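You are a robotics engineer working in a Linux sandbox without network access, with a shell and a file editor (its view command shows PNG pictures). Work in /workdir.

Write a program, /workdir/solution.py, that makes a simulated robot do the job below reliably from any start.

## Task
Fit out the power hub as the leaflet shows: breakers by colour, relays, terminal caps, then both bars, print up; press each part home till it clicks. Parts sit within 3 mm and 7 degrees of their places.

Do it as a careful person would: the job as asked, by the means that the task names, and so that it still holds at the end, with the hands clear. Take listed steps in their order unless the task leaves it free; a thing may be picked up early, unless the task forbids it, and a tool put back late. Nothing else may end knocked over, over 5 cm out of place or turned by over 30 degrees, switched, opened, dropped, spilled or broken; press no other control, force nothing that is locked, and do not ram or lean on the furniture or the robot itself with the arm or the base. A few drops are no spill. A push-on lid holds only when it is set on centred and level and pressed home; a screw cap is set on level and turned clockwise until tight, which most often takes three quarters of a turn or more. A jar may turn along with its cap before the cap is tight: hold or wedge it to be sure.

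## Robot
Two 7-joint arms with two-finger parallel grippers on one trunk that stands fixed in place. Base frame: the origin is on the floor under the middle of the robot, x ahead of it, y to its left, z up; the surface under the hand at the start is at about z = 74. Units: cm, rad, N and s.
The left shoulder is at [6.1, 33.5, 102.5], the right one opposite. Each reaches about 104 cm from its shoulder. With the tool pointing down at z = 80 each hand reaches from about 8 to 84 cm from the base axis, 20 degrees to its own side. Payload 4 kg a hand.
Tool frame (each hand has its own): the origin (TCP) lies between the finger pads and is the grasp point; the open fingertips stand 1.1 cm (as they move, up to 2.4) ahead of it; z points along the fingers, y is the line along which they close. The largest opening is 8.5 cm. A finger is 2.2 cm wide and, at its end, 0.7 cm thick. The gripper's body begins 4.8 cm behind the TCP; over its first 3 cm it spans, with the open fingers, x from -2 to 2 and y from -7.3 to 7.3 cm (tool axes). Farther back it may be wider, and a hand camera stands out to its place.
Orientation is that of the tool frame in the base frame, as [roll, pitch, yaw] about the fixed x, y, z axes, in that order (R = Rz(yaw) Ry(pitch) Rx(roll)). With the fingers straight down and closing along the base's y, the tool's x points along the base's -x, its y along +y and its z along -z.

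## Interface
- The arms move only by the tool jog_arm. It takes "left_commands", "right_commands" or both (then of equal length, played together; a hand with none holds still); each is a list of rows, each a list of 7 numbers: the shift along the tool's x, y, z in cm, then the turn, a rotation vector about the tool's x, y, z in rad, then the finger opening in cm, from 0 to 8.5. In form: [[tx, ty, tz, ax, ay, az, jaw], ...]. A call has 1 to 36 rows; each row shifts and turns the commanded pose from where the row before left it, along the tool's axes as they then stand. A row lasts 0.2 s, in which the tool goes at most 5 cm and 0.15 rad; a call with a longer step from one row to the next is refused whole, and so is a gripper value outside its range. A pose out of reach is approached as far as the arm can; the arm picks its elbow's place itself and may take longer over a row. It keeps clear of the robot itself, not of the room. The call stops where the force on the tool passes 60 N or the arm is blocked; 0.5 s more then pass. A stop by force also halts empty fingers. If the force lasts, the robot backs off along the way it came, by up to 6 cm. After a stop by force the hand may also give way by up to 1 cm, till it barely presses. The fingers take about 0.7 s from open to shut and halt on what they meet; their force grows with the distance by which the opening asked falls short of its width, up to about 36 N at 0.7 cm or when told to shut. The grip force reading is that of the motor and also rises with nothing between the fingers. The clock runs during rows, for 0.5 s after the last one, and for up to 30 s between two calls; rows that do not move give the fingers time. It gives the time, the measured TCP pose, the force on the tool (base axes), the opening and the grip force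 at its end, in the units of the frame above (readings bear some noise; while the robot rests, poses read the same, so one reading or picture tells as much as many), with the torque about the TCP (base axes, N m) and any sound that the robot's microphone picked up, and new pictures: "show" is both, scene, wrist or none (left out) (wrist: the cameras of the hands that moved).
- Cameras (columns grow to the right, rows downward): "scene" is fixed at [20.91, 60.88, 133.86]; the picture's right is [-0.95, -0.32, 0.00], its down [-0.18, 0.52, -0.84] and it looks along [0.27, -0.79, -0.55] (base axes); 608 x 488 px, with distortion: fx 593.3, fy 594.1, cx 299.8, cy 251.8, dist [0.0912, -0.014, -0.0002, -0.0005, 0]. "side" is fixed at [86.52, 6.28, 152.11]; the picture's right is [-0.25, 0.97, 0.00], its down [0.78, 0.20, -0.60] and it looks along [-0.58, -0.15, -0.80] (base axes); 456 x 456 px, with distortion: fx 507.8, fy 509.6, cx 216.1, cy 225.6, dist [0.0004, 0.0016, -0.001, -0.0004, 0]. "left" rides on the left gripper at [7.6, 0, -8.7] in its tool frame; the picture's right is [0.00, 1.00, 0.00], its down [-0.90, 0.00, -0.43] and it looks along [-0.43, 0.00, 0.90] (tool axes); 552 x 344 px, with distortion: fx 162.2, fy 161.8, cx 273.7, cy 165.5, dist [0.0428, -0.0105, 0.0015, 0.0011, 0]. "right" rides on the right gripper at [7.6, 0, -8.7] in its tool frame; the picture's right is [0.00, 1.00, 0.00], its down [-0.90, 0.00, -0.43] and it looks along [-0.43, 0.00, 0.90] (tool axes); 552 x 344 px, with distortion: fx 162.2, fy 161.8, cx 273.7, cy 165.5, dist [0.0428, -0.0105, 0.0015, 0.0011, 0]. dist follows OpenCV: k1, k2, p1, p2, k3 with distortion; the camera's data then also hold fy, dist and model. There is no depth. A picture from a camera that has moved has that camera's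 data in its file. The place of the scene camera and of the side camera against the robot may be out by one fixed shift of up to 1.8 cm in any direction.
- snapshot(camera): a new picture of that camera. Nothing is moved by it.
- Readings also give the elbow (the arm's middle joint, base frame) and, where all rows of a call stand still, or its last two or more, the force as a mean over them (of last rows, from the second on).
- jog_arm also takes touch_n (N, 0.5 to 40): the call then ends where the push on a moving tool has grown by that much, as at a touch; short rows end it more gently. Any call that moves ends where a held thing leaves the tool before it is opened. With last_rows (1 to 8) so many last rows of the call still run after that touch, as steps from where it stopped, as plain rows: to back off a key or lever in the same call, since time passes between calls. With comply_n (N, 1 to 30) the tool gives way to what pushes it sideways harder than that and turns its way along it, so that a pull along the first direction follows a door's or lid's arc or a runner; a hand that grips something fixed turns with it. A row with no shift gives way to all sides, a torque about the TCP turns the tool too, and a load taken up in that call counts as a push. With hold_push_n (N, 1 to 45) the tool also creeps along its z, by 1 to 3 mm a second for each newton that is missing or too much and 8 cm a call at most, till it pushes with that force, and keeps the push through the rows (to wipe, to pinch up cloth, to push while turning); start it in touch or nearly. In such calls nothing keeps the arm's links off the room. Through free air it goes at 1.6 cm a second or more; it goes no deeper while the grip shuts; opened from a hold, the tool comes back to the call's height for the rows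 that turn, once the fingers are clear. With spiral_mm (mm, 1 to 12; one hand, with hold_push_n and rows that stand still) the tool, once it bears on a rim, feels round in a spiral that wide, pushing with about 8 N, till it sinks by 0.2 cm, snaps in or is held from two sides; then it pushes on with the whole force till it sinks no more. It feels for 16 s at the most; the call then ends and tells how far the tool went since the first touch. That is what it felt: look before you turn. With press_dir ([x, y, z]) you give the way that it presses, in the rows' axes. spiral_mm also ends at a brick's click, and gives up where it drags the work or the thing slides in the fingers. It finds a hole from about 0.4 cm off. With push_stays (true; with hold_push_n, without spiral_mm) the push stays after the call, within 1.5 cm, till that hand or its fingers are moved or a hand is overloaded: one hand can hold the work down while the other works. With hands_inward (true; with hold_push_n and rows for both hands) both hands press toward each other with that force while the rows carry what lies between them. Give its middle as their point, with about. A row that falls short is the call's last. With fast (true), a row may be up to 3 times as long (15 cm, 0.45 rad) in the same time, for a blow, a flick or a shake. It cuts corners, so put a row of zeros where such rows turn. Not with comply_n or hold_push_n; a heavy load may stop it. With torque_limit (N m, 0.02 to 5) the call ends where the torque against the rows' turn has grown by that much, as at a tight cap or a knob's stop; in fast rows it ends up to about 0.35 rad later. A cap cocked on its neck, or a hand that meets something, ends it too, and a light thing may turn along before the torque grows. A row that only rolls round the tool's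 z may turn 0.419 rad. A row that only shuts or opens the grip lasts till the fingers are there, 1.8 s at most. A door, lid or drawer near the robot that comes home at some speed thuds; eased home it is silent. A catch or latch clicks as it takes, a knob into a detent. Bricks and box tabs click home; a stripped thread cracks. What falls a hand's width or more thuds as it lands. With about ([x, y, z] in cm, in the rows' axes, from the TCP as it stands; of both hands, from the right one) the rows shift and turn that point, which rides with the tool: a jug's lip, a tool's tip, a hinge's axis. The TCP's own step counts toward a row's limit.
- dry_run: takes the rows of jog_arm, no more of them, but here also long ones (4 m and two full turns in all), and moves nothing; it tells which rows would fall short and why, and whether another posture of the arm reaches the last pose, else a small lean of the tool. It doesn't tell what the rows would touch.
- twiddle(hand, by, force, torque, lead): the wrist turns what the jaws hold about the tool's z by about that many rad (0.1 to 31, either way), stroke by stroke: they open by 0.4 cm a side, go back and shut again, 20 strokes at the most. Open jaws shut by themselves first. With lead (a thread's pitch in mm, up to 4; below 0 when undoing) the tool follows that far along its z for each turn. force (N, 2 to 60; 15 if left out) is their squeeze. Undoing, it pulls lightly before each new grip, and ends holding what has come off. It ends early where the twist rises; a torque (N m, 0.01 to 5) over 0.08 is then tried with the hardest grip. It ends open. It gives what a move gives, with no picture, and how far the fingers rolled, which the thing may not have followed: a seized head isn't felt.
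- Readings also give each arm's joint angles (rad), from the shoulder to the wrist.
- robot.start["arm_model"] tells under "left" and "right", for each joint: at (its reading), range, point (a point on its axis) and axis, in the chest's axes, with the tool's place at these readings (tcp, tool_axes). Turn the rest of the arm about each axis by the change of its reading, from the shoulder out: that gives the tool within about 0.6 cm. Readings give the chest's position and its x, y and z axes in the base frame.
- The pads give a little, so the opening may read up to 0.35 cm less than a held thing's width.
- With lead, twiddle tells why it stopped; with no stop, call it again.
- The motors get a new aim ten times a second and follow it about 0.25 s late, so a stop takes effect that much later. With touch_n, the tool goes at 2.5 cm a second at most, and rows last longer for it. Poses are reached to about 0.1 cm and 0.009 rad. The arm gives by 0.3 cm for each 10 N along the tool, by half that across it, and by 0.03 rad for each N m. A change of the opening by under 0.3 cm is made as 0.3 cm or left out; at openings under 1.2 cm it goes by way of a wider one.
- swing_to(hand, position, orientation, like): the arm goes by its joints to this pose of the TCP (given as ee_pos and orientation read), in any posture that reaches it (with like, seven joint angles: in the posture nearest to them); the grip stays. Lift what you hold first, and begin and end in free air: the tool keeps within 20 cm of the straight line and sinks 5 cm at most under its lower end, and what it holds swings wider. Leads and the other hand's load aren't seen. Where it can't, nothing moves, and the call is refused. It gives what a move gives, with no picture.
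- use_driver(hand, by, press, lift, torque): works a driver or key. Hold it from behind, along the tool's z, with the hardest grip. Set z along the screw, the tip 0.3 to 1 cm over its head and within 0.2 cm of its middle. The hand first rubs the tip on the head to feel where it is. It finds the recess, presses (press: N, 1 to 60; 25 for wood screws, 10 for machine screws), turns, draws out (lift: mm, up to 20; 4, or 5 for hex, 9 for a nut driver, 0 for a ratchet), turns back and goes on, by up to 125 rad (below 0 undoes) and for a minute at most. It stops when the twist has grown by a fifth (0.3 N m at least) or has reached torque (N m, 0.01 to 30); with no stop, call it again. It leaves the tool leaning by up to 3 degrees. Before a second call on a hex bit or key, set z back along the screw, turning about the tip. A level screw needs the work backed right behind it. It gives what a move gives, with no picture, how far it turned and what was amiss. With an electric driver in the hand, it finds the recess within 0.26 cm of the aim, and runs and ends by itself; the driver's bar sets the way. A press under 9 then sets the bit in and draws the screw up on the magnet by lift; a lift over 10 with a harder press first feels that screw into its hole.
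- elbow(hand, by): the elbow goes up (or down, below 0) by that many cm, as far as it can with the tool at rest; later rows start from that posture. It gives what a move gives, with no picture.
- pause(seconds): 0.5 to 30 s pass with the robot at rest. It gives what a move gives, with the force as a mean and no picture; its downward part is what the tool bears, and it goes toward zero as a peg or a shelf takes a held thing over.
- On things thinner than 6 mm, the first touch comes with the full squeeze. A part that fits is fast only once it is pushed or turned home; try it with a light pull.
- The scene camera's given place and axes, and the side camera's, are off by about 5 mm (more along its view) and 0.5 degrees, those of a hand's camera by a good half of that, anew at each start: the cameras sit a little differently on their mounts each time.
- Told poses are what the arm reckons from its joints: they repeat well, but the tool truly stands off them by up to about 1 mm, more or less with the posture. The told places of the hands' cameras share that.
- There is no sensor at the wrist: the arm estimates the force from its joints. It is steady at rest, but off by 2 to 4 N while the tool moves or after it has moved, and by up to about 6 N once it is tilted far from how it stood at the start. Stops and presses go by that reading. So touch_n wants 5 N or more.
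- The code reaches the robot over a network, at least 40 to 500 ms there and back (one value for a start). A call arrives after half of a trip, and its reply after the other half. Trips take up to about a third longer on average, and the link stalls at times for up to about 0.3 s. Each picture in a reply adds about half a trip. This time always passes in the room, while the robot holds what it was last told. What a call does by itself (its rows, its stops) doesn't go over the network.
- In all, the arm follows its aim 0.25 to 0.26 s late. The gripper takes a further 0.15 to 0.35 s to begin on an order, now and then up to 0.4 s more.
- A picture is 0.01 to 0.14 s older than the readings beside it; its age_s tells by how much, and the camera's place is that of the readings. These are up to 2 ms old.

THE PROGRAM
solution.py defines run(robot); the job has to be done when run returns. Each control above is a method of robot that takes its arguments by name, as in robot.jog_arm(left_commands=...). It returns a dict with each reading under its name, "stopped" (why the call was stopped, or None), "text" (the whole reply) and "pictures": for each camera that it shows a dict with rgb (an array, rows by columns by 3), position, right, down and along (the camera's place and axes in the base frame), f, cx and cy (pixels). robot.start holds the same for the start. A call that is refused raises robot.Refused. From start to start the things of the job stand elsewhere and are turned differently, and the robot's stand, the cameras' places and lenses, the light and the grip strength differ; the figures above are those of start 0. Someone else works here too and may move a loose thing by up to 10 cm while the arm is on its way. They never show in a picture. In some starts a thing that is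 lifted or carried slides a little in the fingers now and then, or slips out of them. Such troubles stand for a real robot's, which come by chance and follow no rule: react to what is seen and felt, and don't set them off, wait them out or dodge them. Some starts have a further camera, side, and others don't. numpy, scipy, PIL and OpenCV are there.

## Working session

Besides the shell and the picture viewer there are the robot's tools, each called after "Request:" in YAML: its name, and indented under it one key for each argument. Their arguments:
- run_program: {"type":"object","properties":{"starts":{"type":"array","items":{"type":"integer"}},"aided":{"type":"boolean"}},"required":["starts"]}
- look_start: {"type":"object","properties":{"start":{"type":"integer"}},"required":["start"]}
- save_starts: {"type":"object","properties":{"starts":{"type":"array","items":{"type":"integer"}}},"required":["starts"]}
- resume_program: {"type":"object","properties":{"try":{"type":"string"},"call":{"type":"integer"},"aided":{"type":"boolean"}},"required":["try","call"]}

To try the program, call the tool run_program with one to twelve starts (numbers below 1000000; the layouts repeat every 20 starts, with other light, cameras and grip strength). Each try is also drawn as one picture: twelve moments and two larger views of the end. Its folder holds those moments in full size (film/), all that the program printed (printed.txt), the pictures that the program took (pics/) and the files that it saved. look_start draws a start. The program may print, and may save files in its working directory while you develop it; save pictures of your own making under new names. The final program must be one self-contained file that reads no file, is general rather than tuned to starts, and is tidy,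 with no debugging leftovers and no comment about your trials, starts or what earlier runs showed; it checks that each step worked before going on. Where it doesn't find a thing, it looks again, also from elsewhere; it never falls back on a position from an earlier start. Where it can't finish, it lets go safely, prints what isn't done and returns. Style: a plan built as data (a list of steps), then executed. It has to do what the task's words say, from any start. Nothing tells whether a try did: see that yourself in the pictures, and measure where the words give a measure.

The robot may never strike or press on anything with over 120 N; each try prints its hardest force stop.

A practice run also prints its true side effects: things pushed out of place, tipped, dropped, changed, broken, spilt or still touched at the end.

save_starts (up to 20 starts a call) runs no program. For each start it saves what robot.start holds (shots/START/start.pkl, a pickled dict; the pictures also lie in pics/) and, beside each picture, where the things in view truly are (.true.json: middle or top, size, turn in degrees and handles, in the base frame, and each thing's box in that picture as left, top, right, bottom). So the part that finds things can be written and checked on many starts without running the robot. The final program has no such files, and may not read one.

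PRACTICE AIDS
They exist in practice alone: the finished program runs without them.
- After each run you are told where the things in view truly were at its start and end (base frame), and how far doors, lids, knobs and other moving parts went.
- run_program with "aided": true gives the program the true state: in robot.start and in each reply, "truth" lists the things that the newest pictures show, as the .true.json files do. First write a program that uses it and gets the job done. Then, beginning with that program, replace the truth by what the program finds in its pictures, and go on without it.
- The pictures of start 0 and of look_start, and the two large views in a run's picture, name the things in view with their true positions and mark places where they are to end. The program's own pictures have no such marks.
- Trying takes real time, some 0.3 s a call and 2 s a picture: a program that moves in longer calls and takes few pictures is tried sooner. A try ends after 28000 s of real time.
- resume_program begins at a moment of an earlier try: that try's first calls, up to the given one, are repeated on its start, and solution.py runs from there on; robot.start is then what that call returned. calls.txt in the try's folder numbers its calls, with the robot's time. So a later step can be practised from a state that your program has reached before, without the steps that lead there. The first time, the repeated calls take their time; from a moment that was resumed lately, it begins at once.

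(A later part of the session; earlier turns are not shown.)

```bash
cd /workdir; cat src/d_arm.py
```

```text
# ------------------------------------------------------------------ the arms

TIP = 2.4                               # from the TCP to the ends of the fingers
FINGER_HALF = 1.1
CAMERA = np.array([7.6, 0.0, -8.7])     # in the tool's frame
GAZE = np.array([-0.154, 0.0, 0.988])   # toward the middle of what the camera sees past the fingers
SHOULDER = np.array([6.1, 33.5, 102.5])
WRIST = 31.0                            # from the TCP back to the wrist
REACH = (28.0, 71.5)                    # from the shoulder to the wrist
TWIST = (0.15, 5.3)                     # what the last joint allows, from the arm's own bearing
CRUISE = 87.0                           # height of the TCP at which a held part clears everything
EASY_LEAN = 0.5                         # beyond it, the wrist may meet its limits
WIDE = 8.5
ELBOW_OUT = (-0.8, 0.45, -0.9, 1.6, 0.4, 1.4, 2.5)     # joint angles; the two arms mirror each other


class Trouble(Exception):
    """A step didn't work."""


class Pose(namedtuple("Pose", "at yaw lean")):
    """The tool's pose; yaw counts whole turns, lean tips the fingers ahead about their closing line."""

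    @property
    def axes(self):
        c, s = np.cos(self.lean), np.sin(self.lean)
        return spin(self.yaw) @ np.array([(-c, 0, s), (0, 1, 0), (-s, 0, -c)])

    def place(self, points):
        return self.at + np.asarray(points) @ self.axes.T

    def shifted(self, by):
        return self._replace(at=self.at + by)

    def at_height(self, z):
        return self._replace(at=np.r_[self.at[:2], z])


def pose_with(tool_point, place, yaw, lean):
    """The pose that puts a point of the tool at a place."""
    return Pose(place - Pose(np.zeros(3), yaw, lean).place(tool_point), yaw, lean)


@lru_cache
def hand_points(opening, closed):
    """Points on the hand, in the tool's frame, with the space that the fingers sweep in closing."""
    profile = ((0, 0.7), (0.5, 0.85), (1.0, 1.03), (1.5, 1.25), (2.0, 1.43), (2.5, 1.52), (3.5, 1.7), (5, 3), (7, 4.5))
    fingers = [(x, side * y, TIP - height) for height, thick in profile for side in (-1, 1)
               for x in np.linspace(-FINGER_HALF, FINGER_HALF, 5) for y in np.linspace(closed / 2, opening / 2 + thick, 4)]
    camera = [CAMERA + (x, y, 2.3) for x in (-2.5, 0, 2.5) for y in (-3, -1, 1, 3)]
    wrist = [(radius * np.cos(a), radius * np.sin(a), -back) for a in AROUND
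             for back, radius in ((6, 3.5), (9, 4.5), (12, 4.5), (16, 6), (21, 6), (26, 7.5))]
    return np.array(fingers + camera + wrist)


class Arm:
    def __init__(self, robot, hand):
        self.robot, self.hand = robot, hand
        self.side = 1 if hand == "left" else -1
        self.shoulder = robot.start["chest position"] + SHOULDER * (1, self.side, 0)
        self.fix, self.white = np.zeros(6), np.ones(3)
        self.hub = self.deck_pattern = None
        self.reply, self.jaw, self.yaw = robot.start, WIDE, 0.0
        self.heard, self.parked, self.tried = [], False, {}

    def reading(self, name):
        return np.asarray(self.reply[f"{self.hand}_{name}"], float)

    @property
    def axes(self):
        return Rotation.from_euler("xyz", self.reading("orientation")).as_matrix()

    @property
    def pose(self):
        axes = self.axes
        yaw = self.yaw + wrap(np.arctan2(-axes[0, 1], axes[1, 1]) - self.yaw)
        return Pose(self.reading("ee_pos"), yaw, np.arcsin(axes[:, 2] @ spin(yaw)[:, 0]))

    @property
    def gap(self):
        return float(self.reading("finger_gap"))

    @property
    def force(self):
        return self.reading("mean force" if f"{self.hand}_mean force" in self.reply else "contact_force")

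    def reachable(self, pose):
        """The pose with its yaw wound as the wrist can take it, or None if the arm can't get there."""
        wrist = pose.place((0, 0, -WRIST)) - self.shoulder
        reach = np.linalg.norm([wrist, wrist + UP * max(CRUISE - pose.at[2], 0)], axis=1)
        bearing = np.arctan2(wrist[1], wrist[0])
        twist = (self.side * (pose.yaw - bearing)) % (2 * np.pi)
        if reach.min() < REACH[0] or reach.max() > REACH[1] or not TWIST[0] <= twist <= TWIST[1]:
            return None
        return pose._replace(yaw=bearing + self.side * twist)

    def manages(self, pose):
        """Whether the joints allow a pose that is in reach."""
        if abs(pose.lean) < EASY_LEAN + 0.01:
            return True
        key = (*np.round(pose.at / 2), round(pose.yaw, 1), round(pose.lean, 2))
        if key not in self.tried:
            rows = np.array(self.path(self.way_to(pose), pace=25.0, turn_pace=0.45)).tolist()
            self.tried[key] = "fall short" not in self.robot.dry_run(**{f"{self.hand}_commands": rows})["text"]
        return self.tried[key]

    def viewpoint(self, target, distance, yaw, gaze, obstacles):
        """A pose in reach from which the camera sees the target, with about this yaw."""
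        hand = hand_points(self.jaw, 0.0)
        for more in np.arange(0.0, 3.1, 0.3):
            for lean in (0.0, 0.1, -0.1, 0.2, -0.2, 0.3, -0.3, 0.4, -0.4, 0.5):
                pose = self.reachable(pose_with(CAMERA + distance * np.array(gaze), target, self.side * (yaw + more), lean))
                if pose and pose.at[2] > CRUISE - 2.5 and clearance(pose.place(hand), obstacles) > 1.0:
                    return pose
        return None

    def play(self, rows, **options):
        for first in range(0, len(rows), 36):
            last = first + 36 >= len(rows)
            chunk = [[*map(float, row[:6]), float(min(row[6], WIDE))] for row in rows[first:first + 36]]
            extras = {k: x for k, x in options.items() if last or k != "show"}
            self.reply = self.robot.jog_arm(**{f"{self.hand}_commands": chunk}, **extras)
            self.heard += re.findall(r"snap|pop|click|thud", "".join(re.findall(r"heard:.*", self.reply["text"])))
            if self.reply["stopped"]:
                break
        return self.reply["stopped"]

    def still(self, count=1):
        return [[0, 0, 0, 0, 0, 0, self.jaw]] * count

    def step(self, by, pace=4.5):
        """Rows that shift the tool's aim by a vector of the base frame."""
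        count = max(int(np.ceil(np.linalg.norm(by) / pace)), 1)
        return [[*(np.asarray(by) @ self.axes / count), 0, 0, 0, self.jaw]] * count

    def within_reach(self, pose):
        """The pose, shifted level toward or from the shoulder as far as the arm needs."""
        wrist = pose.place((0, 0, -WRIST)) - self.shoulder
        level = np.linalg.norm(wrist[:2])
        least, most = np.sqrt(np.maximum((np.array(REACH) + (-0.6, 0.6)) ** 2 - wrist[2] ** 2, 1.0))
        return pose.shifted(np.r_[wrist[:2] * (np.clip(level, least, most) / level - 1), 0])

    def path(self, poses, pace=4.5, turn_pace=0.135):
        """Rows from where the tool stands through the poses, with a rest at each."""
        start, rows = self.pose, []
        at, axes = start.at, self.axes
        for end in poses:
            shift_by, yaw_by, lean_by = (b - a for a, b in zip(start, end))
            count = int(np.ceil(max(np.linalg.norm(shift_by) / pace, (abs(yaw_by) + abs(lean_by)) / turn_pace, 1)))
            for share in np.arange(1, count + 1) / count:
                ahead = Pose(start.at + share * shift_by, start.yaw + share * yaw_by, start.lean + share * lean_by)
                ahead = self.within_reach(ahead) if share < 1 else ahead
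                parts = int(np.linalg.norm(ahead.at - at) // max(pace, 4.9)) + 1
                twist = Rotation.from_matrix(axes.T @ ahead.axes).as_rotvec() / parts
                for k in range(parts):
                    turned = axes @ Rotation.from_rotvec(k * twist).as_matrix()
                    rows.append([*((ahead.at - at) @ turned / parts), *twist, self.jaw])
                at, axes = ahead.at, ahead.axes
            rows += self.still()
            start = end
        return rows

    def swing(self, goal):
        """Go to the goal by the joints, into the posture with the elbow up and out."""
        orientation = Rotation.from_matrix(goal.axes).as_euler("xyz")
        self.reply = self.robot.swing_to(hand=self.hand, position=goal.at.tolist(), orientation=orientation.tolist(),
                                         like=list(ELBOW_OUT))
        self.yaw = goal.yaw

    def move(self, *poses, pace=4.5, **options):
        rows, begun = self.path(poses, pace), self.pose.yaw
        stopped = self.play(rows, **options)
        self.yaw = poses[-1].yaw if not stopped else self.yaw_by_wrist(begun)
        return stopped

    def yaw_by_wrist(self, near):
        """The yaw, with its whole turns, after a move that was cut short."""
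        self.yaw = near
        pose = self.pose
        wrist = pose.place((0, 0, -WRIST)) - self.shoulder
        middle = np.arctan2(wrist[1], wrist[0]) + self.side * np.mean(TWIST)
        return middle + wrap(pose.yaw - middle)

    def way_to(self, goal):
        """Poses that lead up, across with the hand nearly upright, and down to the goal."""
        def away_from(end):
            raised = end.at_height(max(end.at[2], CRUISE))
            righted = self.within_reach(raised._replace(lean=np.clip(end.lean, -0.3, 0.3)))
            return [raised] * int(end.at[2] < CRUISE - 0.5) + [righted] * int(abs(end.lean) > EASY_LEAN + 0.05)

        here = self.pose
        if np.linalg.norm((goal.at - here.at)[:2]) < 1.0 and abs(goal.yaw - here.yaw) + abs(goal.lean - here.lean) < 0.3:
            return [goal]
        return away_from(here) + away_from(goal)[::-1] + [goal]

    def travel(self, goal, **options):
        stopped = self.move(*self.way_to(goal), **options)
        if stopped:
            raise Trouble(f"the {self.hand} arm was stopped: {stopped}")
        if np.linalg.norm(self.pose.at - goal.at) > 1.5:
            raise Trouble(f"the {self.hand} arm fell short of its goal")

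    def settle(self, goal, within=0.05):
        """Take up what the arm still lacks of the goal; it runs a little past each aim."""
        for _ in range(4):
            here = self.pose
            lack = goal.at - here.at
            if np.abs(lack / (1, 1, 2)).max() < within and abs(goal.yaw - here.yaw) < 0.006:
                return
            self.move(goal.shifted(-np.clip(0.55 * lack, -0.045, 0.045)))

    def view(self):
        """The picture that came with the last move, else a new one."""
        pictures = self.reply.get("pictures") or {}
        if self.hand not in pictures:
            pictures = self.robot.snapshot(camera=self.hand)["pictures"]
        return View(pictures[self.hand], self.fix, self.white)


# ------------------------------------------------------------------ choosing a grip

Grip = namedtuple("Grip", "cost arm part pick put goal opening")
ROOM_TO_TAKE, ROOM_TO_LET_GO = 1.0, 0.5     # opening beyond the part's width
LEANS = sorted(np.arange(-22, 14) / 20, key=abs)
LEAN_COST = 6.0


def box_of(part):
    return Box(part.centre, part.axes, np.array(part.kind.size) / 2)


def hub_boxes(hub):
    def box(u, v, half, top):
        return Box(hub.point(u, v, (TABLE + top) / 2), spin(hub.yaw), np.r_[half, (top - TABLE) / 2])

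    posts = [box(u, BAR_V + end, (r, r), top) for u in (NEAR, FAR) for end in (-BAR_HOLE, BAR_HOLE)
             for r, top in ((0.55, DECK + 2.3), (0.3, DECK + 3.2))]
    studs = [box(u, STUD_V, (0.5, 0.5), DECK + 1.3) for u in (NEAR, FAR)]
    return posts + studs + [box(0, 0, HUB_HALF, DECK), box(0, 0, PLATE_HALF, PLATE), box(0, BAR_V, (6.3, 5.9), DECK - 0.4)]


def surroundings(hub, leaflet_u=10.0, leaflet_yaw=0.0):
    """The table, the leaflet that leans behind the hub, and the bench to either side."""
    level = spin(hub.yaw)
    slant = spin(hub.yaw + leaflet_yaw) @ Rotation.from_euler("y", 0.5).as_matrix()
    return [Box(hub.point(0, 0, TABLE - 5), level, np.array([99, 99, 5])),
            Box(hub.point(leaflet_u, 0, TABLE) + slant @ (5, 0, 16), slant, np.array([5, 24, 16])),
            Box(hub.point(0, 52, TABLE), level, np.array([40, 8, 12])),
            Box(hub.point(0, -52, TABLE), level, np.array([40, 8, 12]))]


def seated(hub, seat):
    return upright(seat.colour, hub.point(seat.u, seat.v), KIND_OF[seat.colour].home, hub.yaw)


def in_seat(part, home):
    """Whether the part stands in the seat's slits, home or on its way there."""
    square = part.kind is CAP or abs(wrap(part.yaw - home.yaw, np.pi)) < 0.1
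    off = part.centre - home.centre
    return square and part.stands and np.abs(off[:2]).max() < 0.35 and -0.3 < off[2] < part.kind.mouth - part.kind.home - 0.2


def led_in(hub, seat):
    """The part as deep in its seat as it is led, in each way round that fits."""
    kind = KIND_OF[seat.colour]
    return [upright(seat.colour, hub.point(seat.u, seat.v), kind.mouth - kind.enter, hub.yaw + by)
            for by in (AROUND if kind is CAP else (0, np.pi))]


def resting_poses(hub, part, ups, obstacles):
    """The part at the freest places before the hub, turned every way, with one of these of its sides up."""
    poses = []
    for up in ups:
        for yaw in AROUND:
            turned = Part(part.colour, np.zeros(3), spin(yaw) @ turn_onto(np.array(up, float), UP))
            body = turned.place(np.linspace(-1, 1, 9)[:, None] * (0, part.kind.size[1] / 2, 0))
            for side in (1, -1):
                places = hub.point(*grid((-21, 0), (-12, 12), 3), TABLE + 0.1 - turned.foot).reshape(-1, 3)
                places = places if side > 0 else hub.point(*(hub.local(places) * (1, -1)).T, places[:, 2])
                room, place = max(((clearance(body + place, obstacles), place) for place in places), key=lambda x: x[0])
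                if room > 2.5:
                    poses.append(turned._replace(centre=place))
    return poses


def in_hand(part, pose):
    """The part in the tool's frame, once the fingers have centred and squared it."""
    axes = pose.axes.T @ part.axes
    if part.kind is CAP:
        axes = axes @ spin(np.arctan2(axes[1, 1], axes[1, 0]))
    line = axes[:, np.abs(axes[1]).argmax()]
    axes = turn_onto(line, np.array([0, np.sign(line[1]), 0])) @ axes
    x, _, z = (part.centre - pose.at) @ pose.axes
    return Part(part.colour, np.array([x, axes[1, 2] * part.kind.blades / 2, z]), axes)


def carried(held, pose):
    return Part(held.colour, pose.place(held.centre), pose.axes @ held.axes)


def relative(part, pose):
    return Part(part.colour, (part.centre - pose.at) @ pose.axes, pose.axes.T @ part.axes)


def width_of(held):
    return float(np.add(held.kind.size, (0, 0, held.kind.blades))[np.abs(held.axes[1]).argmax()])


def bite(part, pose):
    """How far the fingertips reach below the part's highest corner."""
    return part.place(part.corners())[:, 2].max() - pose.place((0, 0, TIP))[2] + FINGER_HALF * abs(np.sin(pose.lean))


def pad_area(held):
    """How much of the part's side the finger pads cover."""
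    half = np.array(held.kind.size) / 2 * (np.abs(held.axes[1]) < 0.5) * ((1, 0.45, 1) if held.kind is CAP else 1)
    x, _, z = held.place(np.stack(grid((-0.95,) * 3, (0.95,) * 3, 0.19), -1).reshape(-1, 3) * half).T
    return 4 * half[half > 0].prod() * np.mean((np.abs(x) < FINGER_HALF) & (z < TIP))


def turned_for(held, goal):
    """The yaw and lean that turn the held part as the goal is, or None if the fingers wouldn't be level."""
    axes = goal.axes @ held.axes.T
    yaw = np.arctan2(-axes[0, 1], axes[1, 1])
    lean = np.arctan2(axes[:, 2] @ spin(yaw)[:, 0], -axes[2, 2])
    return (yaw, lean) if abs(axes[2, 1]) < 0.1 and min(LEANS) <= lean <= max(LEANS) else None


def headings(part):
    """The yaws at which level fingers close on two opposite sides of the part."""
    if part.kind is not CAP:
        lines = [line for line in part.axes.T[:1 if part.kind is BAR else 3] if abs(line[2]) < 0.6]
    elif abs(part.axes[2, 2]) < 0.995:
        lines = [np.cross(part.axes[:, 2], UP)]
    else:
        return AROUND
    return [np.arctan2(line[1], line[0]) + way * np.pi / 2 for line in lines for way in (1, -1)]


def picks(part, heading, lean):
    """Poses with the fingers round the part, each with what it costs to hold it so."""
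    kind, held = part.kind, in_hand(part, Pose(part.centre, heading, lean))
    ahead, across, _ = spin(heading).T
    by_blades, by_ends = abs(held.axes[1, 2]) > 0.5, kind is BREAKER and abs(held.axes[1, 0]) > 0.5
    askew = 0.0 if kind is CAP else 1 - np.abs(across @ part.axes).max()
    awkward = 10.0 * by_blades + 6.0 * by_ends + 50 * askew
    if part.axes[2, 2] > 0.9:
        height = kind.size[2] / 2 - kind.bite + FINGER_HALF * abs(held.axes[0, 2])
        for offset in (0, 1.5, -1.5, 3, -3, 4.5, -4.5, 6, -6) if kind is BAR else (0,):
            yield awkward + 0.4 * abs(offset), pose_with((0, 0, TIP), part.place((0, offset, height)), heading, lean)
        return
    middle = (part.centre - held.centre[1] * across) * (1, 1, 0) + (part.foot + FINGER_HALF * abs(np.sin(lean))) * UP
    places = [(0, 0.08)] if by_blades else product((0, 0.45, -0.45, 0.9, -0.9), (0.15, 0.45, 1.0, 1.6))
    for offset, height in places:
        pose = pose_with((0, 0, TIP), middle + offset * ahead + height * UP, heading, lean)
        area = pad_area(in_hand(part, pose))
        if area > (1.3 if by_blades else 0.4):
            yield awkward + 5 * ramp(area, 1.6, 0.4), pose


def stance_cost(arm, pose, opening, width, obstacles):
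    """How little the arm likes a pose, for tight room, twist and reach; inf if the hand doesn't fit there."""
    near = [box for box in obstacles if np.linalg.norm(box.centre - pose.at) < 14 + 12 * abs(pose.lean) + box.half.max()]
    room = clearance(pose.place(hand_points(round(opening, 1), width)), near)
    across = max(-arm.side * pose.at[1], 0)
    return np.inf if room < -0.05 else 5 * ramp(room, 0.7, 0.0) + 0.2 * abs(pose.yaw) + 0.008 * across ** 2


def grips(arm, part, goals, obstacles):
    """For each of the goals to which the arm can bring the part, the best way to do so."""
    best, known = {}, {}

    def cost_at(pose, opening, width):
        key = tuple(np.round([*pose.at, pose.yaw, pose.lean, opening], 2))
        if key not in known:
            known[key] = stance_cost(arm, pose, opening, width, obstacles)
        return known[key]

    def beats(cost, index):
        return cost < (best[index].cost if index in best else np.inf)

    for lean in (lean for lean in LEANS if abs(lean) <= EASY_LEAN or not part.stands):
        for heading in headings(part):
            square = Pose(part.centre, heading, lean)
            held = in_hand(part, square)
            turns = [(index, turned_for(held, goal)) for index, goal in enumerate(goals)]
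            turns = [(index, turned, LEAN_COST * (abs(lean) + abs(turned[1]))) for index, turned in turns if turned]
            if not any(beats(leaning, index) for index, _, leaning in turns):
                continue
            width = width_of(held)
            opening = np.ptp(part.place(np.r_[part.corners(), part.blade_tips()]) @ square.axes[:, 1]) + ROOM_TO_TAKE
            for cost, pick in picks(part, heading, lean):
                pick = arm.reachable(pick)
                if not pick:
                    continue
                cost += cost_at(pick, opening, width) + (1.5 if arm.parked else 0.3 * abs(pick.yaw - arm.yaw))
                for index, turned, leaning in turns:
                    put = beats(cost + leaning, index) and arm.reachable(
                        pose_with(in_hand(part, pick).centre, goals[index].centre, *turned))
                    total = cost + leaning + cost_at(put, width + ROOM_TO_LET_GO, width) if put else np.inf
                    if beats(total, index) and arm.manages(pick) and arm.manages(put):
                        best[index] = Grip(total, arm, part, pick, put, goals[index], opening)
    return list(best.values())


def leading_pose(pose, held, goal):
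    """The tool's pose near the given one that has the held part upright, with its foot at the goal's."""
    part, kind = carried(held, pose), held.kind
    yaw = pose.yaw + (0.0 if kind is CAP else wrap(goal.yaw - part.yaw, np.pi))
    lean = pose.lean + np.arcsin(part.axes[:, 2] @ spin(pose.yaw)[:, 0])
    foot = (0, 0, -kind.size[2] / 2 - kind.blades)
    return pose_with(held.place(foot), goal.place(foot), yaw, lean)
```

```bash
cd /workdir; cat src/e_job.py
```

```text
# ------------------------------------------------------------------ the job

PARKED = np.array([42.0, 41.0, 105.0])
LOOKOUTS = ((57, 0), (69, 0), (46, 0), (60, 14), (60, -14))     # x, y
HUB_VIEWS = ((0.0, 17), (0.9, 24), (1.6, 17), (3.1, 19))        # yaw, distance
BENCH_VIEWS = ((-19, 14), (-4, 19))                             # u, and v to the arm's own side
SEARCH_VIEWS = ((-16, 0), (0, 0), (-19, 18), (-19, -18), (-3, 20), (-3, -20), (8, 9), (8, -9), (-10, 34), (-10, -34))
CLOSE_GAZES = ((-0.38, 0, 1), (-0.12, 0.75, 1), (0.18, 0, 1), (-0.12, -0.75, 1))
LOOK = 4.5                                                      # height of the last look over a grip
HOPS = ((0, 0), (0, 0.14), (0, -0.14), (0.22, 0), (-0.22, 0), (0.2, 0.15), (-0.2, -0.15), (0.2, -0.15),
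        (-0.2, 0.15), (0, 0.3), (0, -0.3), (0.42, 0), (-0.42, 0))
HARDEST_PRESS = 48.0
CERTAIN = 9.0                                                   # worth of a part seen from several sides
ATTEMPTS = 7


class Job:
    def __init__(self, robot):
        self.robot, self.arms = robot, [Arm(robot, "left"), Arm(robot, "right")]
        self.hub = self.active = None
        self.loose, self.racks, self.fitted, self.room = [], [], [], []
        self.held = None            # the part in the active hand, in the tool's frame
        self.disturbed = None       # the part that has been touched and isn't home yet, as last known
        self.surveyed = False       # whether the bench has been looked over anew for this seat

    # -- taking turns

    def stand_ready(self):
        for arm in self.arms:
            ready = Pose(PARKED * (1, arm.side, 1), arm.side * 0.5, 0.0)
            try:
                arm.swing(ready)
            except self.robot.Refused:
                arm.travel(ready)
            arm.parked = True

    def park(self, arm):
        if not arm.parked:
            arm.travel(Pose(PARKED * (1, arm.side, 1), arm.side * np.clip(arm.side * arm.pose.yaw, 0.5, 3.2), 0.0))
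            arm.parked = True

    def use(self, arm):
        for other in self.arms:
            if other is not arm:
                self.park(other)
        self.active, arm.parked = arm, False

    def withdraw(self):
        for arm in self.arms:
            self.park(arm)

    def viewpoint(self, arm, target, distance, yaw=0.0, gaze=GAZE):
        return arm.viewpoint(target, distance, yaw, gaze, self.room)

    def view_from(self, arm, pose):
        self.use(arm)
        arm.travel(pose, show="wrist")
        return arm.view()

    def look(self, arm, target, distance, yaw=0.0):
        pose = self.viewpoint(arm, target, distance, yaw)
        return pose and self.view_from(arm, pose)

    def arms_for(self, target):
        """The arms, the handier one for this place first."""
        return sorted(self.arms, key=lambda arm: -arm.side * target[1] - 8 * (arm is self.active))

    def look_with_either(self, target, distance):
        return next(filter(None, (self.look(arm, target, distance) for arm in self.arms_for(target))), None)

    # -- getting to know the bench

    def find_hub(self):
        for arm in self.arms:
            for x, y in LOOKOUTS:
                view = self.look(arm, np.array([x, y, DECK]), 37)
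                if view:
                    hub, count = max((lock_on_hub(view, guess) for guess in guess_hub(view)), key=lambda lock: lock[1])
                    print("hub", np.round(hub, 2), count)  #dev
                    if count >= 12:
                        view = self.look(arm, hub.point(0, 0), 22) or view
                        near = [Hub(*hub.point(0, v)[:2], hub.yaw) for v in (0, -2.4, 2.4)]
                        hub, count = max((lock_on_hub(view, guess) for guess in near), key=lambda lock: lock[1])
                        print("  close", np.round(hub, 2), count)  #dev
                        if count >= 18:
                            self.hub, self.room = hub, surroundings(hub)
                            return
        raise Trouble("the hub wasn't found")

    def calibrate(self, index):
        """Learn how a hand's camera sits, and what the deck looks like to it."""
        arm = self.arms[index]
        views = [self.look(arm, self.hub.point(0, 0), distance, yaw) for yaw, distance in HUB_VIEWS]
        pictures = [view.picture for view in views if view]
        found = calibrate(pictures, self.hub)
        if found is None:
            raise Trouble(f"the {arm.hand} camera's views of the hub don't agree")
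        arm.fix, arm.hub = found
        self.hub = arm.hub
        views = [View(picture, arm.fix) for picture in pictures]
        arm.white = deck_white(views, arm.hub)
        marks = np.ma.masked_invalid([deck_marks(view, arm.hub) for view in views])
        arm.deck_pattern = np.ma.median(marks, 0).filled(0).astype(np.float32)
        self.room = surroundings(arm.hub, *leaflet_foot([View(picture, arm.fix, arm.white) for picture in pictures], arm.hub))
        print("cal", arm.hand, arm.fix.round(3), np.round(arm.hub, 3), arm.white.round(2))  #dev

    def wanted(self, colour):
        return [seat for group in LEAFLET for seat in group if seat.colour == colour and seat not in self.fitted]

    def note_parts(self, view):
        """Add what the view shows to the list of loose parts."""
        for colour in filter(self.wanted, KIND_OF):
            for score, part in find_parts(view, colour, self.hub):
                if score < 0.3 or (np.abs(self.hub.local(part.centre)) < PLATE_HALF).all():
                    continue
                worth = score * ramp(np.linalg.norm(part.centre - view.origin), 90, 25)
                same = [old for old in self.loose
                        if old.part.colour == colour and np.linalg.norm(old.part.centre - part.centre) < 2.0]
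                if all(old.worth < worth for old in same):
                    self.loose = [old for old in self.loose if not any(old is x for x in same)]
                    self.loose.append(Sighting(worth, part))

    def survey(self, index):
        arm = self.arms[index]
        for u, v in BENCH_VIEWS:
            view = self.look(arm, self.hub.point(u, arm.side * v, RACK), 27)
            if view:
                self.note_parts(view)
        racked = [part for colour in KIND_OF for part in self.candidates(colour)
                  if part.kind.blades and arm.side * self.hub.local(part.centre)[1] > 0]
        self.racks += filter(None, [rack_of(racked)])
        print("loose", " ".join(f"{x.part.colour[:3]}:{x.worth:.2f}:{x.part.centre[0]:.1f},{x.part.centre[1]:.1f},{np.degrees(x.part.yaw):.0f}" for x in sorted(self.loose, key=lambda x: (x.part.colour, -x.worth))))  #dev
        print("racks", [(r.centre.round(1), np.degrees(np.arctan2(r.axes[1, 0], r.axes[0, 0])).round(1), r.half[1].round(1)) for r in self.racks])  #dev

    def candidates(self, colour):
        ranked = sorted((seen for seen in self.loose if seen.part.colour == colour), key=lambda seen: -seen.worth)
        return [seen.part for seen in ranked[:len(self.wanted(colour))]]

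    def forget(self, part):
        self.loose = [seen for seen in self.loose
                      if seen.part.colour != part.colour or np.linalg.norm(seen.part.centre - part.centre) > 1.5]

    def known_parts(self):
        return [part for colour in KIND_OF for part in self.candidates(colour)] + [seated(self.hub, s) for s in self.fitted]

    def things(self, but=None):
        return hub_boxes(self.hub) + self.racks + [box_of(part) for part in self.known_parts() if part is not but]

    # -- looking for a part that isn't where it should be

    def cover_others(self, view, colour):
        """Leave out of the view the parts of a colour that are accounted for."""
        others = [seated(self.hub, seat) for seat in self.fitted if seat.colour == colour]
        for part in others + self.candidates(colour)[:len(self.wanted(colour)) - 1]:
            view.cover(part.place(part.corners()))

    def inspect(self, colour, place):
        """Look at a place from several sides; the part that lies there, or None."""
        distance = CRUISE + 6.4 - place[2]
        options = [(arm, [*filter(None, (self.viewpoint(arm, place, distance, 0.0, gaze) for gaze in CLOSE_GAZES))])
                   for arm in self.arms_for(place)]
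        arm, poses = max(options, key=lambda option: len(option[1]))
        views = [self.view_from(arm, pose) for pose in poses]
        for view in views:
            self.cover_others(view, colour)
        score, part = locate(views, colour, place, self.things()) if len(views) >= 2 else (0.0, None)
        print(f"  inspect {arm.hand} {len(views)} at {place.round(1)} score {score:.2f}", part and f"{part.place((0, 0, -part.kind.blades / 2)).round(2)} tilt {np.degrees(np.arccos(np.clip(part.axes[2, 2], -1, 1))):.0f} foot {part.foot:.2f}", [(t["centre"], t["tilt"]) for t in arm.reply.get("truth", []) if np.linalg.norm(t["centre"] - place) < 3])  #dev
        if score < 0.52 or not TABLE - 0.5 < part.foot < DECK + 4.5:
            return None
        self.forget(part)
        self.loose.append(Sighting(CERTAIN, part))
        return part

    def search(self, colour, near):
        """Look for a part of this colour, first near a place and then farther off."""
        lookouts = sorted((self.hub.point(u, v, RACK) for u, v in SEARCH_VIEWS), key=lambda at: np.linalg.norm(at - near))
        tried = []
        for target in [np.r_[near[:2], RACK]] + lookouts:
            view = self.look_with_either(target, 27)
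            if not view:
                continue
            self.cover_others(view, colour)
            spots = colour_spots([view], [colour_map(view, colour)], KIND_OF[colour], bench(self.hub, RACK + 0.4))
            spots = [(strength - 0.05 * np.linalg.norm(spot - target), spot) for strength, spot in spots
                     if np.linalg.norm(spot - target) < 24 and all(np.linalg.norm(spot - old) > 3 for old in tried)]
            print("  spots", target.round(0), [(round(float(a), 1), b[:2].round(1)) for a, b in sorted(spots, key=lambda spot: -spot[0])[:4]])  #dev
            for _, spot in sorted(spots, key=lambda spot: -spot[0])[:2]:
                tried.append(spot)
                if self.inspect(colour, spot):
                    return
        raise Trouble(f"the {colour} part can't be found")

    # -- taking a part

    def grips(self, part, goals, but):
        obstacles = self.room + self.things(but)
        return sorted((grip for arm in self.arms for grip in grips(arm, part, goals, obstacles)), key=lambda grip: grip.cost)

    def grip_for_seat(self, part, seat, but=None):
        """The best grip that takes the part straight to the seat, or None; only a breaker goes there lying."""
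        if part.kind is not BREAKER and part.axes[2, 2] < 0.8:
            return None
        return next(iter(self.grips(part, led_in(self.hub, seat), but or part)), None)

    def grip_for_turning(self, part, seat):
        """The best grip that sets the part down on free table, to be taken to its seat from there."""
        ups = {BREAKER: ((0, 1, 0), (0, -1, 0), (1, 0, 0), (-1, 0, 0)), BAR: (UP,)}.get(
            part.kind, (UP, (0, 1, 0), (0, -1, 0), (1, 0, 0), (-1, 0, 0)))
        options = []
        for grip in self.grips(part, resting_poses(self.hub, part, ups, self.things(part)), part):
            if sum(cost < 60 for cost, _ in options) >= 5:
                break
            onward = self.grip_for_seat(grip.goal, seat, but=part)
            options.append((grip.cost + (onward.cost if onward else 80 - 20 * grip.goal.axes[2, 2]), grip))
        if not options:
            raise Trouble(f"the {part.colour} part can't be gripped")
        return min(options, key=lambda option: option[0])[1]

    def choose(self, seat):
        """A part that has just been found again, else the one that leaves the other seats parts in reach."""
        parts = self.candidates(seat.colour)
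        if not parts:
            raise Trouble(f"no {seat.colour} part is in sight")
        if any(seen.part is parts[0] and seen.worth == CERTAIN for seen in self.loose):
            return parts[0]
        seats = [seat] + [other for other in self.wanted(seat.colour) if other != seat][:len(parts) - 1]
        table = [[self.grip_for_seat(part, other) for part in parts] for other in seats]
        return parts[linear_sum_assignment([[grip.cost if grip else 99.0 for grip in row] for row in table])[1][0]]

    def plan_grip(self, part, seat):
        if not part.stands:
            self.withdraw()
        grip = self.grip_for_seat(part, seat)
        if not grip:
            self.withdraw()
        return grip or self.grip_for_turning(part, seat)

    def approach(self, part, seat):
        """The grip for the part; over one that stands upright the hand first stops to see how it does."""
        grip = self.plan_grip(part, seat)
        for _ in range(4 * part.stands):
            arm, stance = grip.arm, grip.pick.shifted(LOOK * UP)
            arm.jaw = grip.opening
            score, part = look_closely(self.view_from(arm, stance), grip.part)
            print(f"  look {arm.hand} {score:.2f} moved {(part.centre - grip.part.centre).round(2)} {np.degrees(part.yaw - grip.part.yaw):.1f} at {part.centre.round(2)} yaw {np.degrees(part.yaw):.1f} rack {np.degrees(squared_in_rack(part, self.racks).yaw - part.yaw):.1f}")  #dev
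            self.forget(grip.part)
            if score < 0.3:
                raise Trouble(f"the {seat.colour} part isn't where it was")
            part = squared_in_rack(part, self.racks)
            self.loose.append(Sighting(1 + score, part))
            grip = self.plan_grip(part, seat)
            if grip.arm is arm and np.linalg.norm((grip.pick.at - stance.at)[:2]) < 1.0 and (
                    abs(grip.pick.yaw - stance.yaw) < 0.2):
                break
        return grip

    def take(self, grip):
        arm, part = grip.arm, grip.part
        self.use(arm)
        arm.jaw = grip.opening
        arm.travel(grip.pick.shifted((bite(part, grip.pick) + 1.5) * UP))
        self.forget(part)
        self.disturbed = part
        if arm.move(grip.pick, pace=0.6, touch_n=10):
            raise Trouble("the fingers met something on the way down")
        arm.settle(grip.pick, within=0.07)
        arm.jaw = 0.0
        arm.play(arm.still(2), show="wrist")
        held, low, before = in_hand(part, arm.pose), arm.pose, arm.view()
        print(f"  grip gap {arm.gap} off {(arm.pose.at - grip.pick.at).round(2)} F {arm.force} lean {grip.pick.lean:.2f}>{grip.put.lean:.2f} yaw {grip.pick.yaw:.2f}>{grip.put.yaw:.2f} cost {grip.cost:.1f}")  #dev
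        if abs(arm.gap - width_of(held)) > 0.3:
            raise Trouble(f"the fingers closed to {arm.gap} cm instead of {width_of(held)}")
        part = look_at_gripped(before, carried(held, low), low.axes)
        self.held = relative(part, low)
        print("  gripped", look_at_gripped.log)  #dev
        racked = part.stands and part.kind.blades and clearance(part.place(part.blade_tips()), self.racks) < 0
        if arm.move(low.shifted(2.0 * UP), pace=0.7, show="wrist" if racked else "none"):
            raise Trouble("the part didn't come up")
        if racked and rack_came_along(before, arm.view(), part, arm.pose.at - low.at):
            print("  rack", rack_came_along.log)  #dev
            arm.move(low, pace=0.4)
            self.let_go()
            self.disturbed, self.surveyed = None, False
            raise Trouble("the rack came up with the part")
        print("  rack", rack_came_along.log) if racked else None  #dev
        if abs(arm.gap - width_of(held)) > 0.13:
            raise Trouble("the part is held askew")

    def carry(self, goal, **options):
        arm = self.active
        arm.travel(goal, **options)
        if arm.gap < width_of(self.held) - 0.3:
            raise Trouble("the part has slipped out of the fingers")

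    def let_go(self):
        arm = self.active
        self.disturbed, self.held = carried(self.held, arm.pose), None
        arm.jaw = arm.gap + ROOM_TO_LET_GO
        arm.play(arm.still(2) + arm.step((bite(self.disturbed, arm.pose) + 0.8) * UP, pace=0.6))

    def set_down(self, pose):
        """Lower the held part onto the table under the pose, and let go."""
        pose = pose.shifted((TABLE + 0.05 - carried(self.held, pose).foot) * UP)
        self.carry(pose.shifted(2.0 * UP))
        self.active.move(pose, pace=0.4, touch_n=7)
        self.let_go()

    def put_aside(self):
        """Set the held part down, as it hangs, on free table."""
        arm, part = self.active, carried(self.held, self.active.pose)
        options = []
        for goal in resting_poses(self.hub, part, [part.axes[2]], self.things()):
            turned = turned_for(self.held, goal)
            pose = turned and arm.reachable(pose_with(self.held.centre, goal.centre, *turned))
            if pose:
                cost = stance_cost(arm, pose, arm.gap + ROOM_TO_LET_GO, 0.0, self.things() + self.room[1:])
                options.append((cost + 0.3 * abs(pose.yaw - arm.yaw), pose))
        poses = (pose for cost, pose in sorted(options, key=lambda option: option[0]) if cost < np.inf and arm.manages(pose))
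        pose = next(poses, None)
        if pose is None:
            raise Trouble("there is no room to set the part down")
        self.set_down(pose)

    # -- putting it in

    def line_up(self, grip, seat):
        """Carry the part over its seat; the pose that leads it in, from how both are seen there."""
        arm = grip.arm
        self.carry(grip.put.shifted((grip.part.kind.enter + 1.1) * UP), show="wrist")
        view, here = arm.view(), arm.pose
        self.held = relative(look_at_carried(view, carried(self.held, here), here.axes), here)
        known, seen = match_marks(view, arm.hub, arm.deck_pattern, SLITS + PRINTS)
        hub, count = shifted_hub(arm.hub, known, seen, (seat.u, seat.v)) if len(known) >= 3 else (arm.hub, 0)
        print(f"  held {look_at_carried.log} marks {count}/{len(known)} {(hub.point(seat.u, seat.v) - arm.hub.point(seat.u, seat.v))[:2].round(2)} {hub.yaw - arm.hub.yaw:.3f}")  #dev
        return leading_pose(here, self.held, led_in(hub if count >= 3 else arm.hub, seat)[0])

    def lead_in(self, arm, put, kind):
        """Lower the held part into its seat, feeling round for it if it stands on the rim."""
        mouth = put.at[2] + kind.enter
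        for hop in HOPS:
            above = put.at_height(mouth + 0.3).shifted(spin(self.hub.yaw) @ np.r_[hop, 0])
            arm.settle(above)
            aim, by = mouth - arm.pose.at[2], arm.pose.at[2] - put.at[2]
            while by:
                if arm.play(arm.step(-by * UP, pace=0.3) + arm.still(3)):
                    raise Trouble("the part was stopped on its way in")
                aim, depth = aim + by, mouth - arm.pose.at[2]
                print(f"  lead {hop} aim {aim:.2f} depth {depth:.2f} off {(arm.pose.at - above.at)[:2].round(2)} F {arm.force}")  #dev
                if depth > kind.enter - 0.15:
                    if aim > kind.enter + 0.1 and "snap" not in arm.heard:
                        arm.play(arm.step((aim - kind.enter) * UP, pace=0.25))
                    return
                by = 0.45 if aim - depth < (1.4 if depth > 0.2 else 0.75) else 0.0
            arm.play(arm.step((aim + 0.3) * UP, pace=0.5))
        raise Trouble("the part didn't find its seat")

    def bear_down(self, arm, home):
        """Push down, harder and harder till the part clicks, and ease off; home is the TCP's height then."""
        aim = arm.pose.at[2]
        log = []  #dev
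        for beyond in (0.3, 0.85, 1.4, 1.85, 2.2, 2.45, 2.65):
            stopped = arm.play(arm.step((home - beyond - aim) * UP, pace=0.45) + arm.still(2))
            aim = home - beyond
            log.append(f"{arm.pose.at[2] - home:.2f}/{arm.force[2]:.0f}")  #dev
            if stopped or "snap" in arm.heard or arm.force[2] > HARDEST_PRESS or arm.pose.at[2] < home - 0.45:
                break
        print("  press", *log, arm.heard, stopped or "", f"lean {arm.pose.lean:.2f}")  #dev
        return [] if stopped else arm.step((arm.pose.at[2] - aim) * UP, pace=0.9)

    def pressing_pose(self, seat):
        """An arm, and its pose with the shut fingertips on the middle of the seated part."""
        part, obstacles, points = seated(self.hub, seat), self.room + self.things(), hand_points(0.0, 0.0)
        options = []
        for arm in self.arms:
            top = seated(arm.hub, seat).top
            for lean in np.arange(-0.5, 0.51, 0.05):
                edge = (np.clip(lean / 0.1, -1, 1) * (FINGER_HALF - 0.2), 0, TIP)
                for yaw in part.yaw + np.arange(4) * np.pi / 2:
                    pose = arm.reachable(pose_with(edge, top, yaw, lean))
                    if pose and clearance(pose.place(points) + 0.4 * UP, obstacles) > 0.15:
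                        away = abs(pose.yaw - arm.pose.yaw) + (0 if arm is self.active else 5)
                        options.append((LEAN_COST * abs(lean) + 2 * away, arm, pose))
        if not options:
            raise Trouble("the part can't be pressed")
        return min(options, key=lambda option: option[0])[1:]

    def press(self, seat):
        """Press the part home: till it clicks, or bears the hardest press at the right height."""
        arm, pose = self.pressing_pose(seat)
        self.use(arm)
        arm.jaw = 0.0
        arm.travel(pose.shifted(1.6 * UP))
        arm.heard.clear()
        ease_off = self.bear_down(arm, pose.at[2])
        proud, force = arm.pose.at[2] - pose.at[2], arm.force[2]
        arm.play(ease_off + arm.step(1.5 * UP))
        if "snap" not in arm.heard and (abs(proud) > 0.25 or force < HARDEST_PRESS - 8):
            raise Trouble("the part didn't click home")

    def insert(self, grip, seat):
        """Lead the held part into its seat and let go; whether it has clicked home already."""
        arm, kind = grip.arm, grip.part.kind
        put = self.line_up(grip, seat)
        arm.heard.clear()
        self.lead_in(arm, put, kind)
        if kind is RELAY and "snap" not in arm.heard:
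            arm.play(self.bear_down(arm, put.at[2] + kind.enter - kind.mouth + kind.home) + arm.still())
        self.let_go()
        print("  heard", arm.heard) if "pop" in arm.heard else None  #dev
        if "pop" in arm.heard:
            for other in self.fitted:
                if np.hypot(other.u - seat.u, other.v - seat.v) < 6.1 and BAR not in (kind, KIND_OF[other.colour]):
                    self.press(other)
            return False
        return "snap" in arm.heard

    def fit(self, seat):
        print("==", seat)  #dev
        part, clicked = self.choose(seat), False
        for _ in range(5):
            if in_seat(part, seated(self.hub, seat)):
                self.forget(part)
                self.disturbed = part
                break
            grip = self.approach(part, seat)
            self.take(grip)
            if in_seat(grip.goal, seated(self.hub, seat)):
                clicked = self.insert(grip, seat)
                break
            self.set_down(grip.put)
            part = self.inspect(seat.colour, self.disturbed.centre)
            if not part:
                raise Trouble("the part didn't stay where it was set down")
            self.disturbed = None
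        else:
            raise Trouble("the part couldn't be turned upright")
        if not clicked:
            self.press(seat)
        self.fitted.append(seat)
        self.disturbed, self.surveyed = None, False

    def check(self, seats):
        """See that each of the seats holds its part, and fit it anew if one doesn't."""
        view = self.look_with_either(self.hub.point(0, np.mean([seat.v for seat in seats])), 20)
        for seat in seats:
            print("  check", seat, round(top_seen(view, seated(self.hub, seat)), 2))  #dev
            if seat in self.fitted and view and top_seen(view, seated(self.hub, seat)) < 0.25:
                self.fitted.remove(seat)
                self.disturbed = seated(self.hub, seat)
                raise Trouble(f"the {seat.colour} part isn't in its seat")
        for seat in seats:
            if seat not in self.fitted:
                self.fit(seat)

    # -- when a step has gone wrong

    def free_hand(self):
        """Leave the hand empty and clear of everything."""
        arm = self.active
        if self.held and arm.jaw == 0 and arm.gap > width_of(self.held) - 0.3:
            self.put_aside()
        elif self.held:
            self.disturbed, self.held = carried(self.held, arm.pose), None
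        elif arm.jaw == 0 and arm.gap > 0.3:
            arm.jaw = arm.gap + ROOM_TO_LET_GO
            arm.play(arm.still(2))
        arm.move(arm.pose.at_height(max(arm.pose.at[2], CRUISE)), pace=2.0)

    def recover(self, seat):
        """Free the hand and find the part for the seat anew."""
        if self.active:
            self.free_hand()
        if self.disturbed:
            self.search(self.disturbed.colour, self.disturbed.centre)
            self.disturbed = None
        elif seat and self.surveyed:
            self.search(seat.colour, self.active.pose.at)
        elif seat:
            self.loose, self.surveyed = [], True
            for index in (0, 1) if self.active is self.arms[0] else (1, 0):
                self.survey(index)

    def give_up(self):
        for action in (self.free_hand, self.free_hand, self.withdraw) if self.active else ():
            try:
                action()
            except (Trouble, self.robot.Refused) as trouble:
                print(f"While clearing the hands: {trouble}")


Step = namedtuple("Step", "name action arguments")


def make_plan():
    plan = [Step("stand ready", Job.stand_ready, ()), Step("find the hub", Job.find_hub, ())]
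    for index, side in enumerate(("left", "right")):
        plan.append(Step(f"sight the hub with the {side} camera", Job.calibrate, (index,)))
        plan.append(Step(f"find the parts on the {side}", Job.survey, (index,)))
    for seats in LEAFLET:
        kind = KIND_OF[seats[0].colour].name
        for seat in seats:
            row = "near" if seat.u == NEAR else "far"
            plan.append(Step(f"fit the {seat.colour} {kind} at {seat.v} cm in the {row} row", Job.fit, (seat,)))
        plan.append(Step(f"check the {kind}s", Job.check, (seats,)))
    return plan + [Step("take the hands away", Job.withdraw, ())]


def carry_out(job, step):
    """Try a step, setting things right after each failure; whether it got done."""
    for attempt in range(ATTEMPTS):
        try:
            if attempt:
                job.recover(step.arguments[0] if step.action is Job.fit else None)
            step.action(job, *step.arguments)
            return True
        except (Trouble, job.robot.Refused) as trouble:
            print(f"Could not yet {step.name}: {trouble}")
    return False


def run(robot):
    job, plan = Job(robot), make_plan()
    while plan and carry_out(job, plan[0]):
        plan.pop(0)
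    if plan:
        job.give_up()
        print("Not done: " + "; ".join(step.name for step in plan))
    else:
        print("The hub is fitted out.")
```

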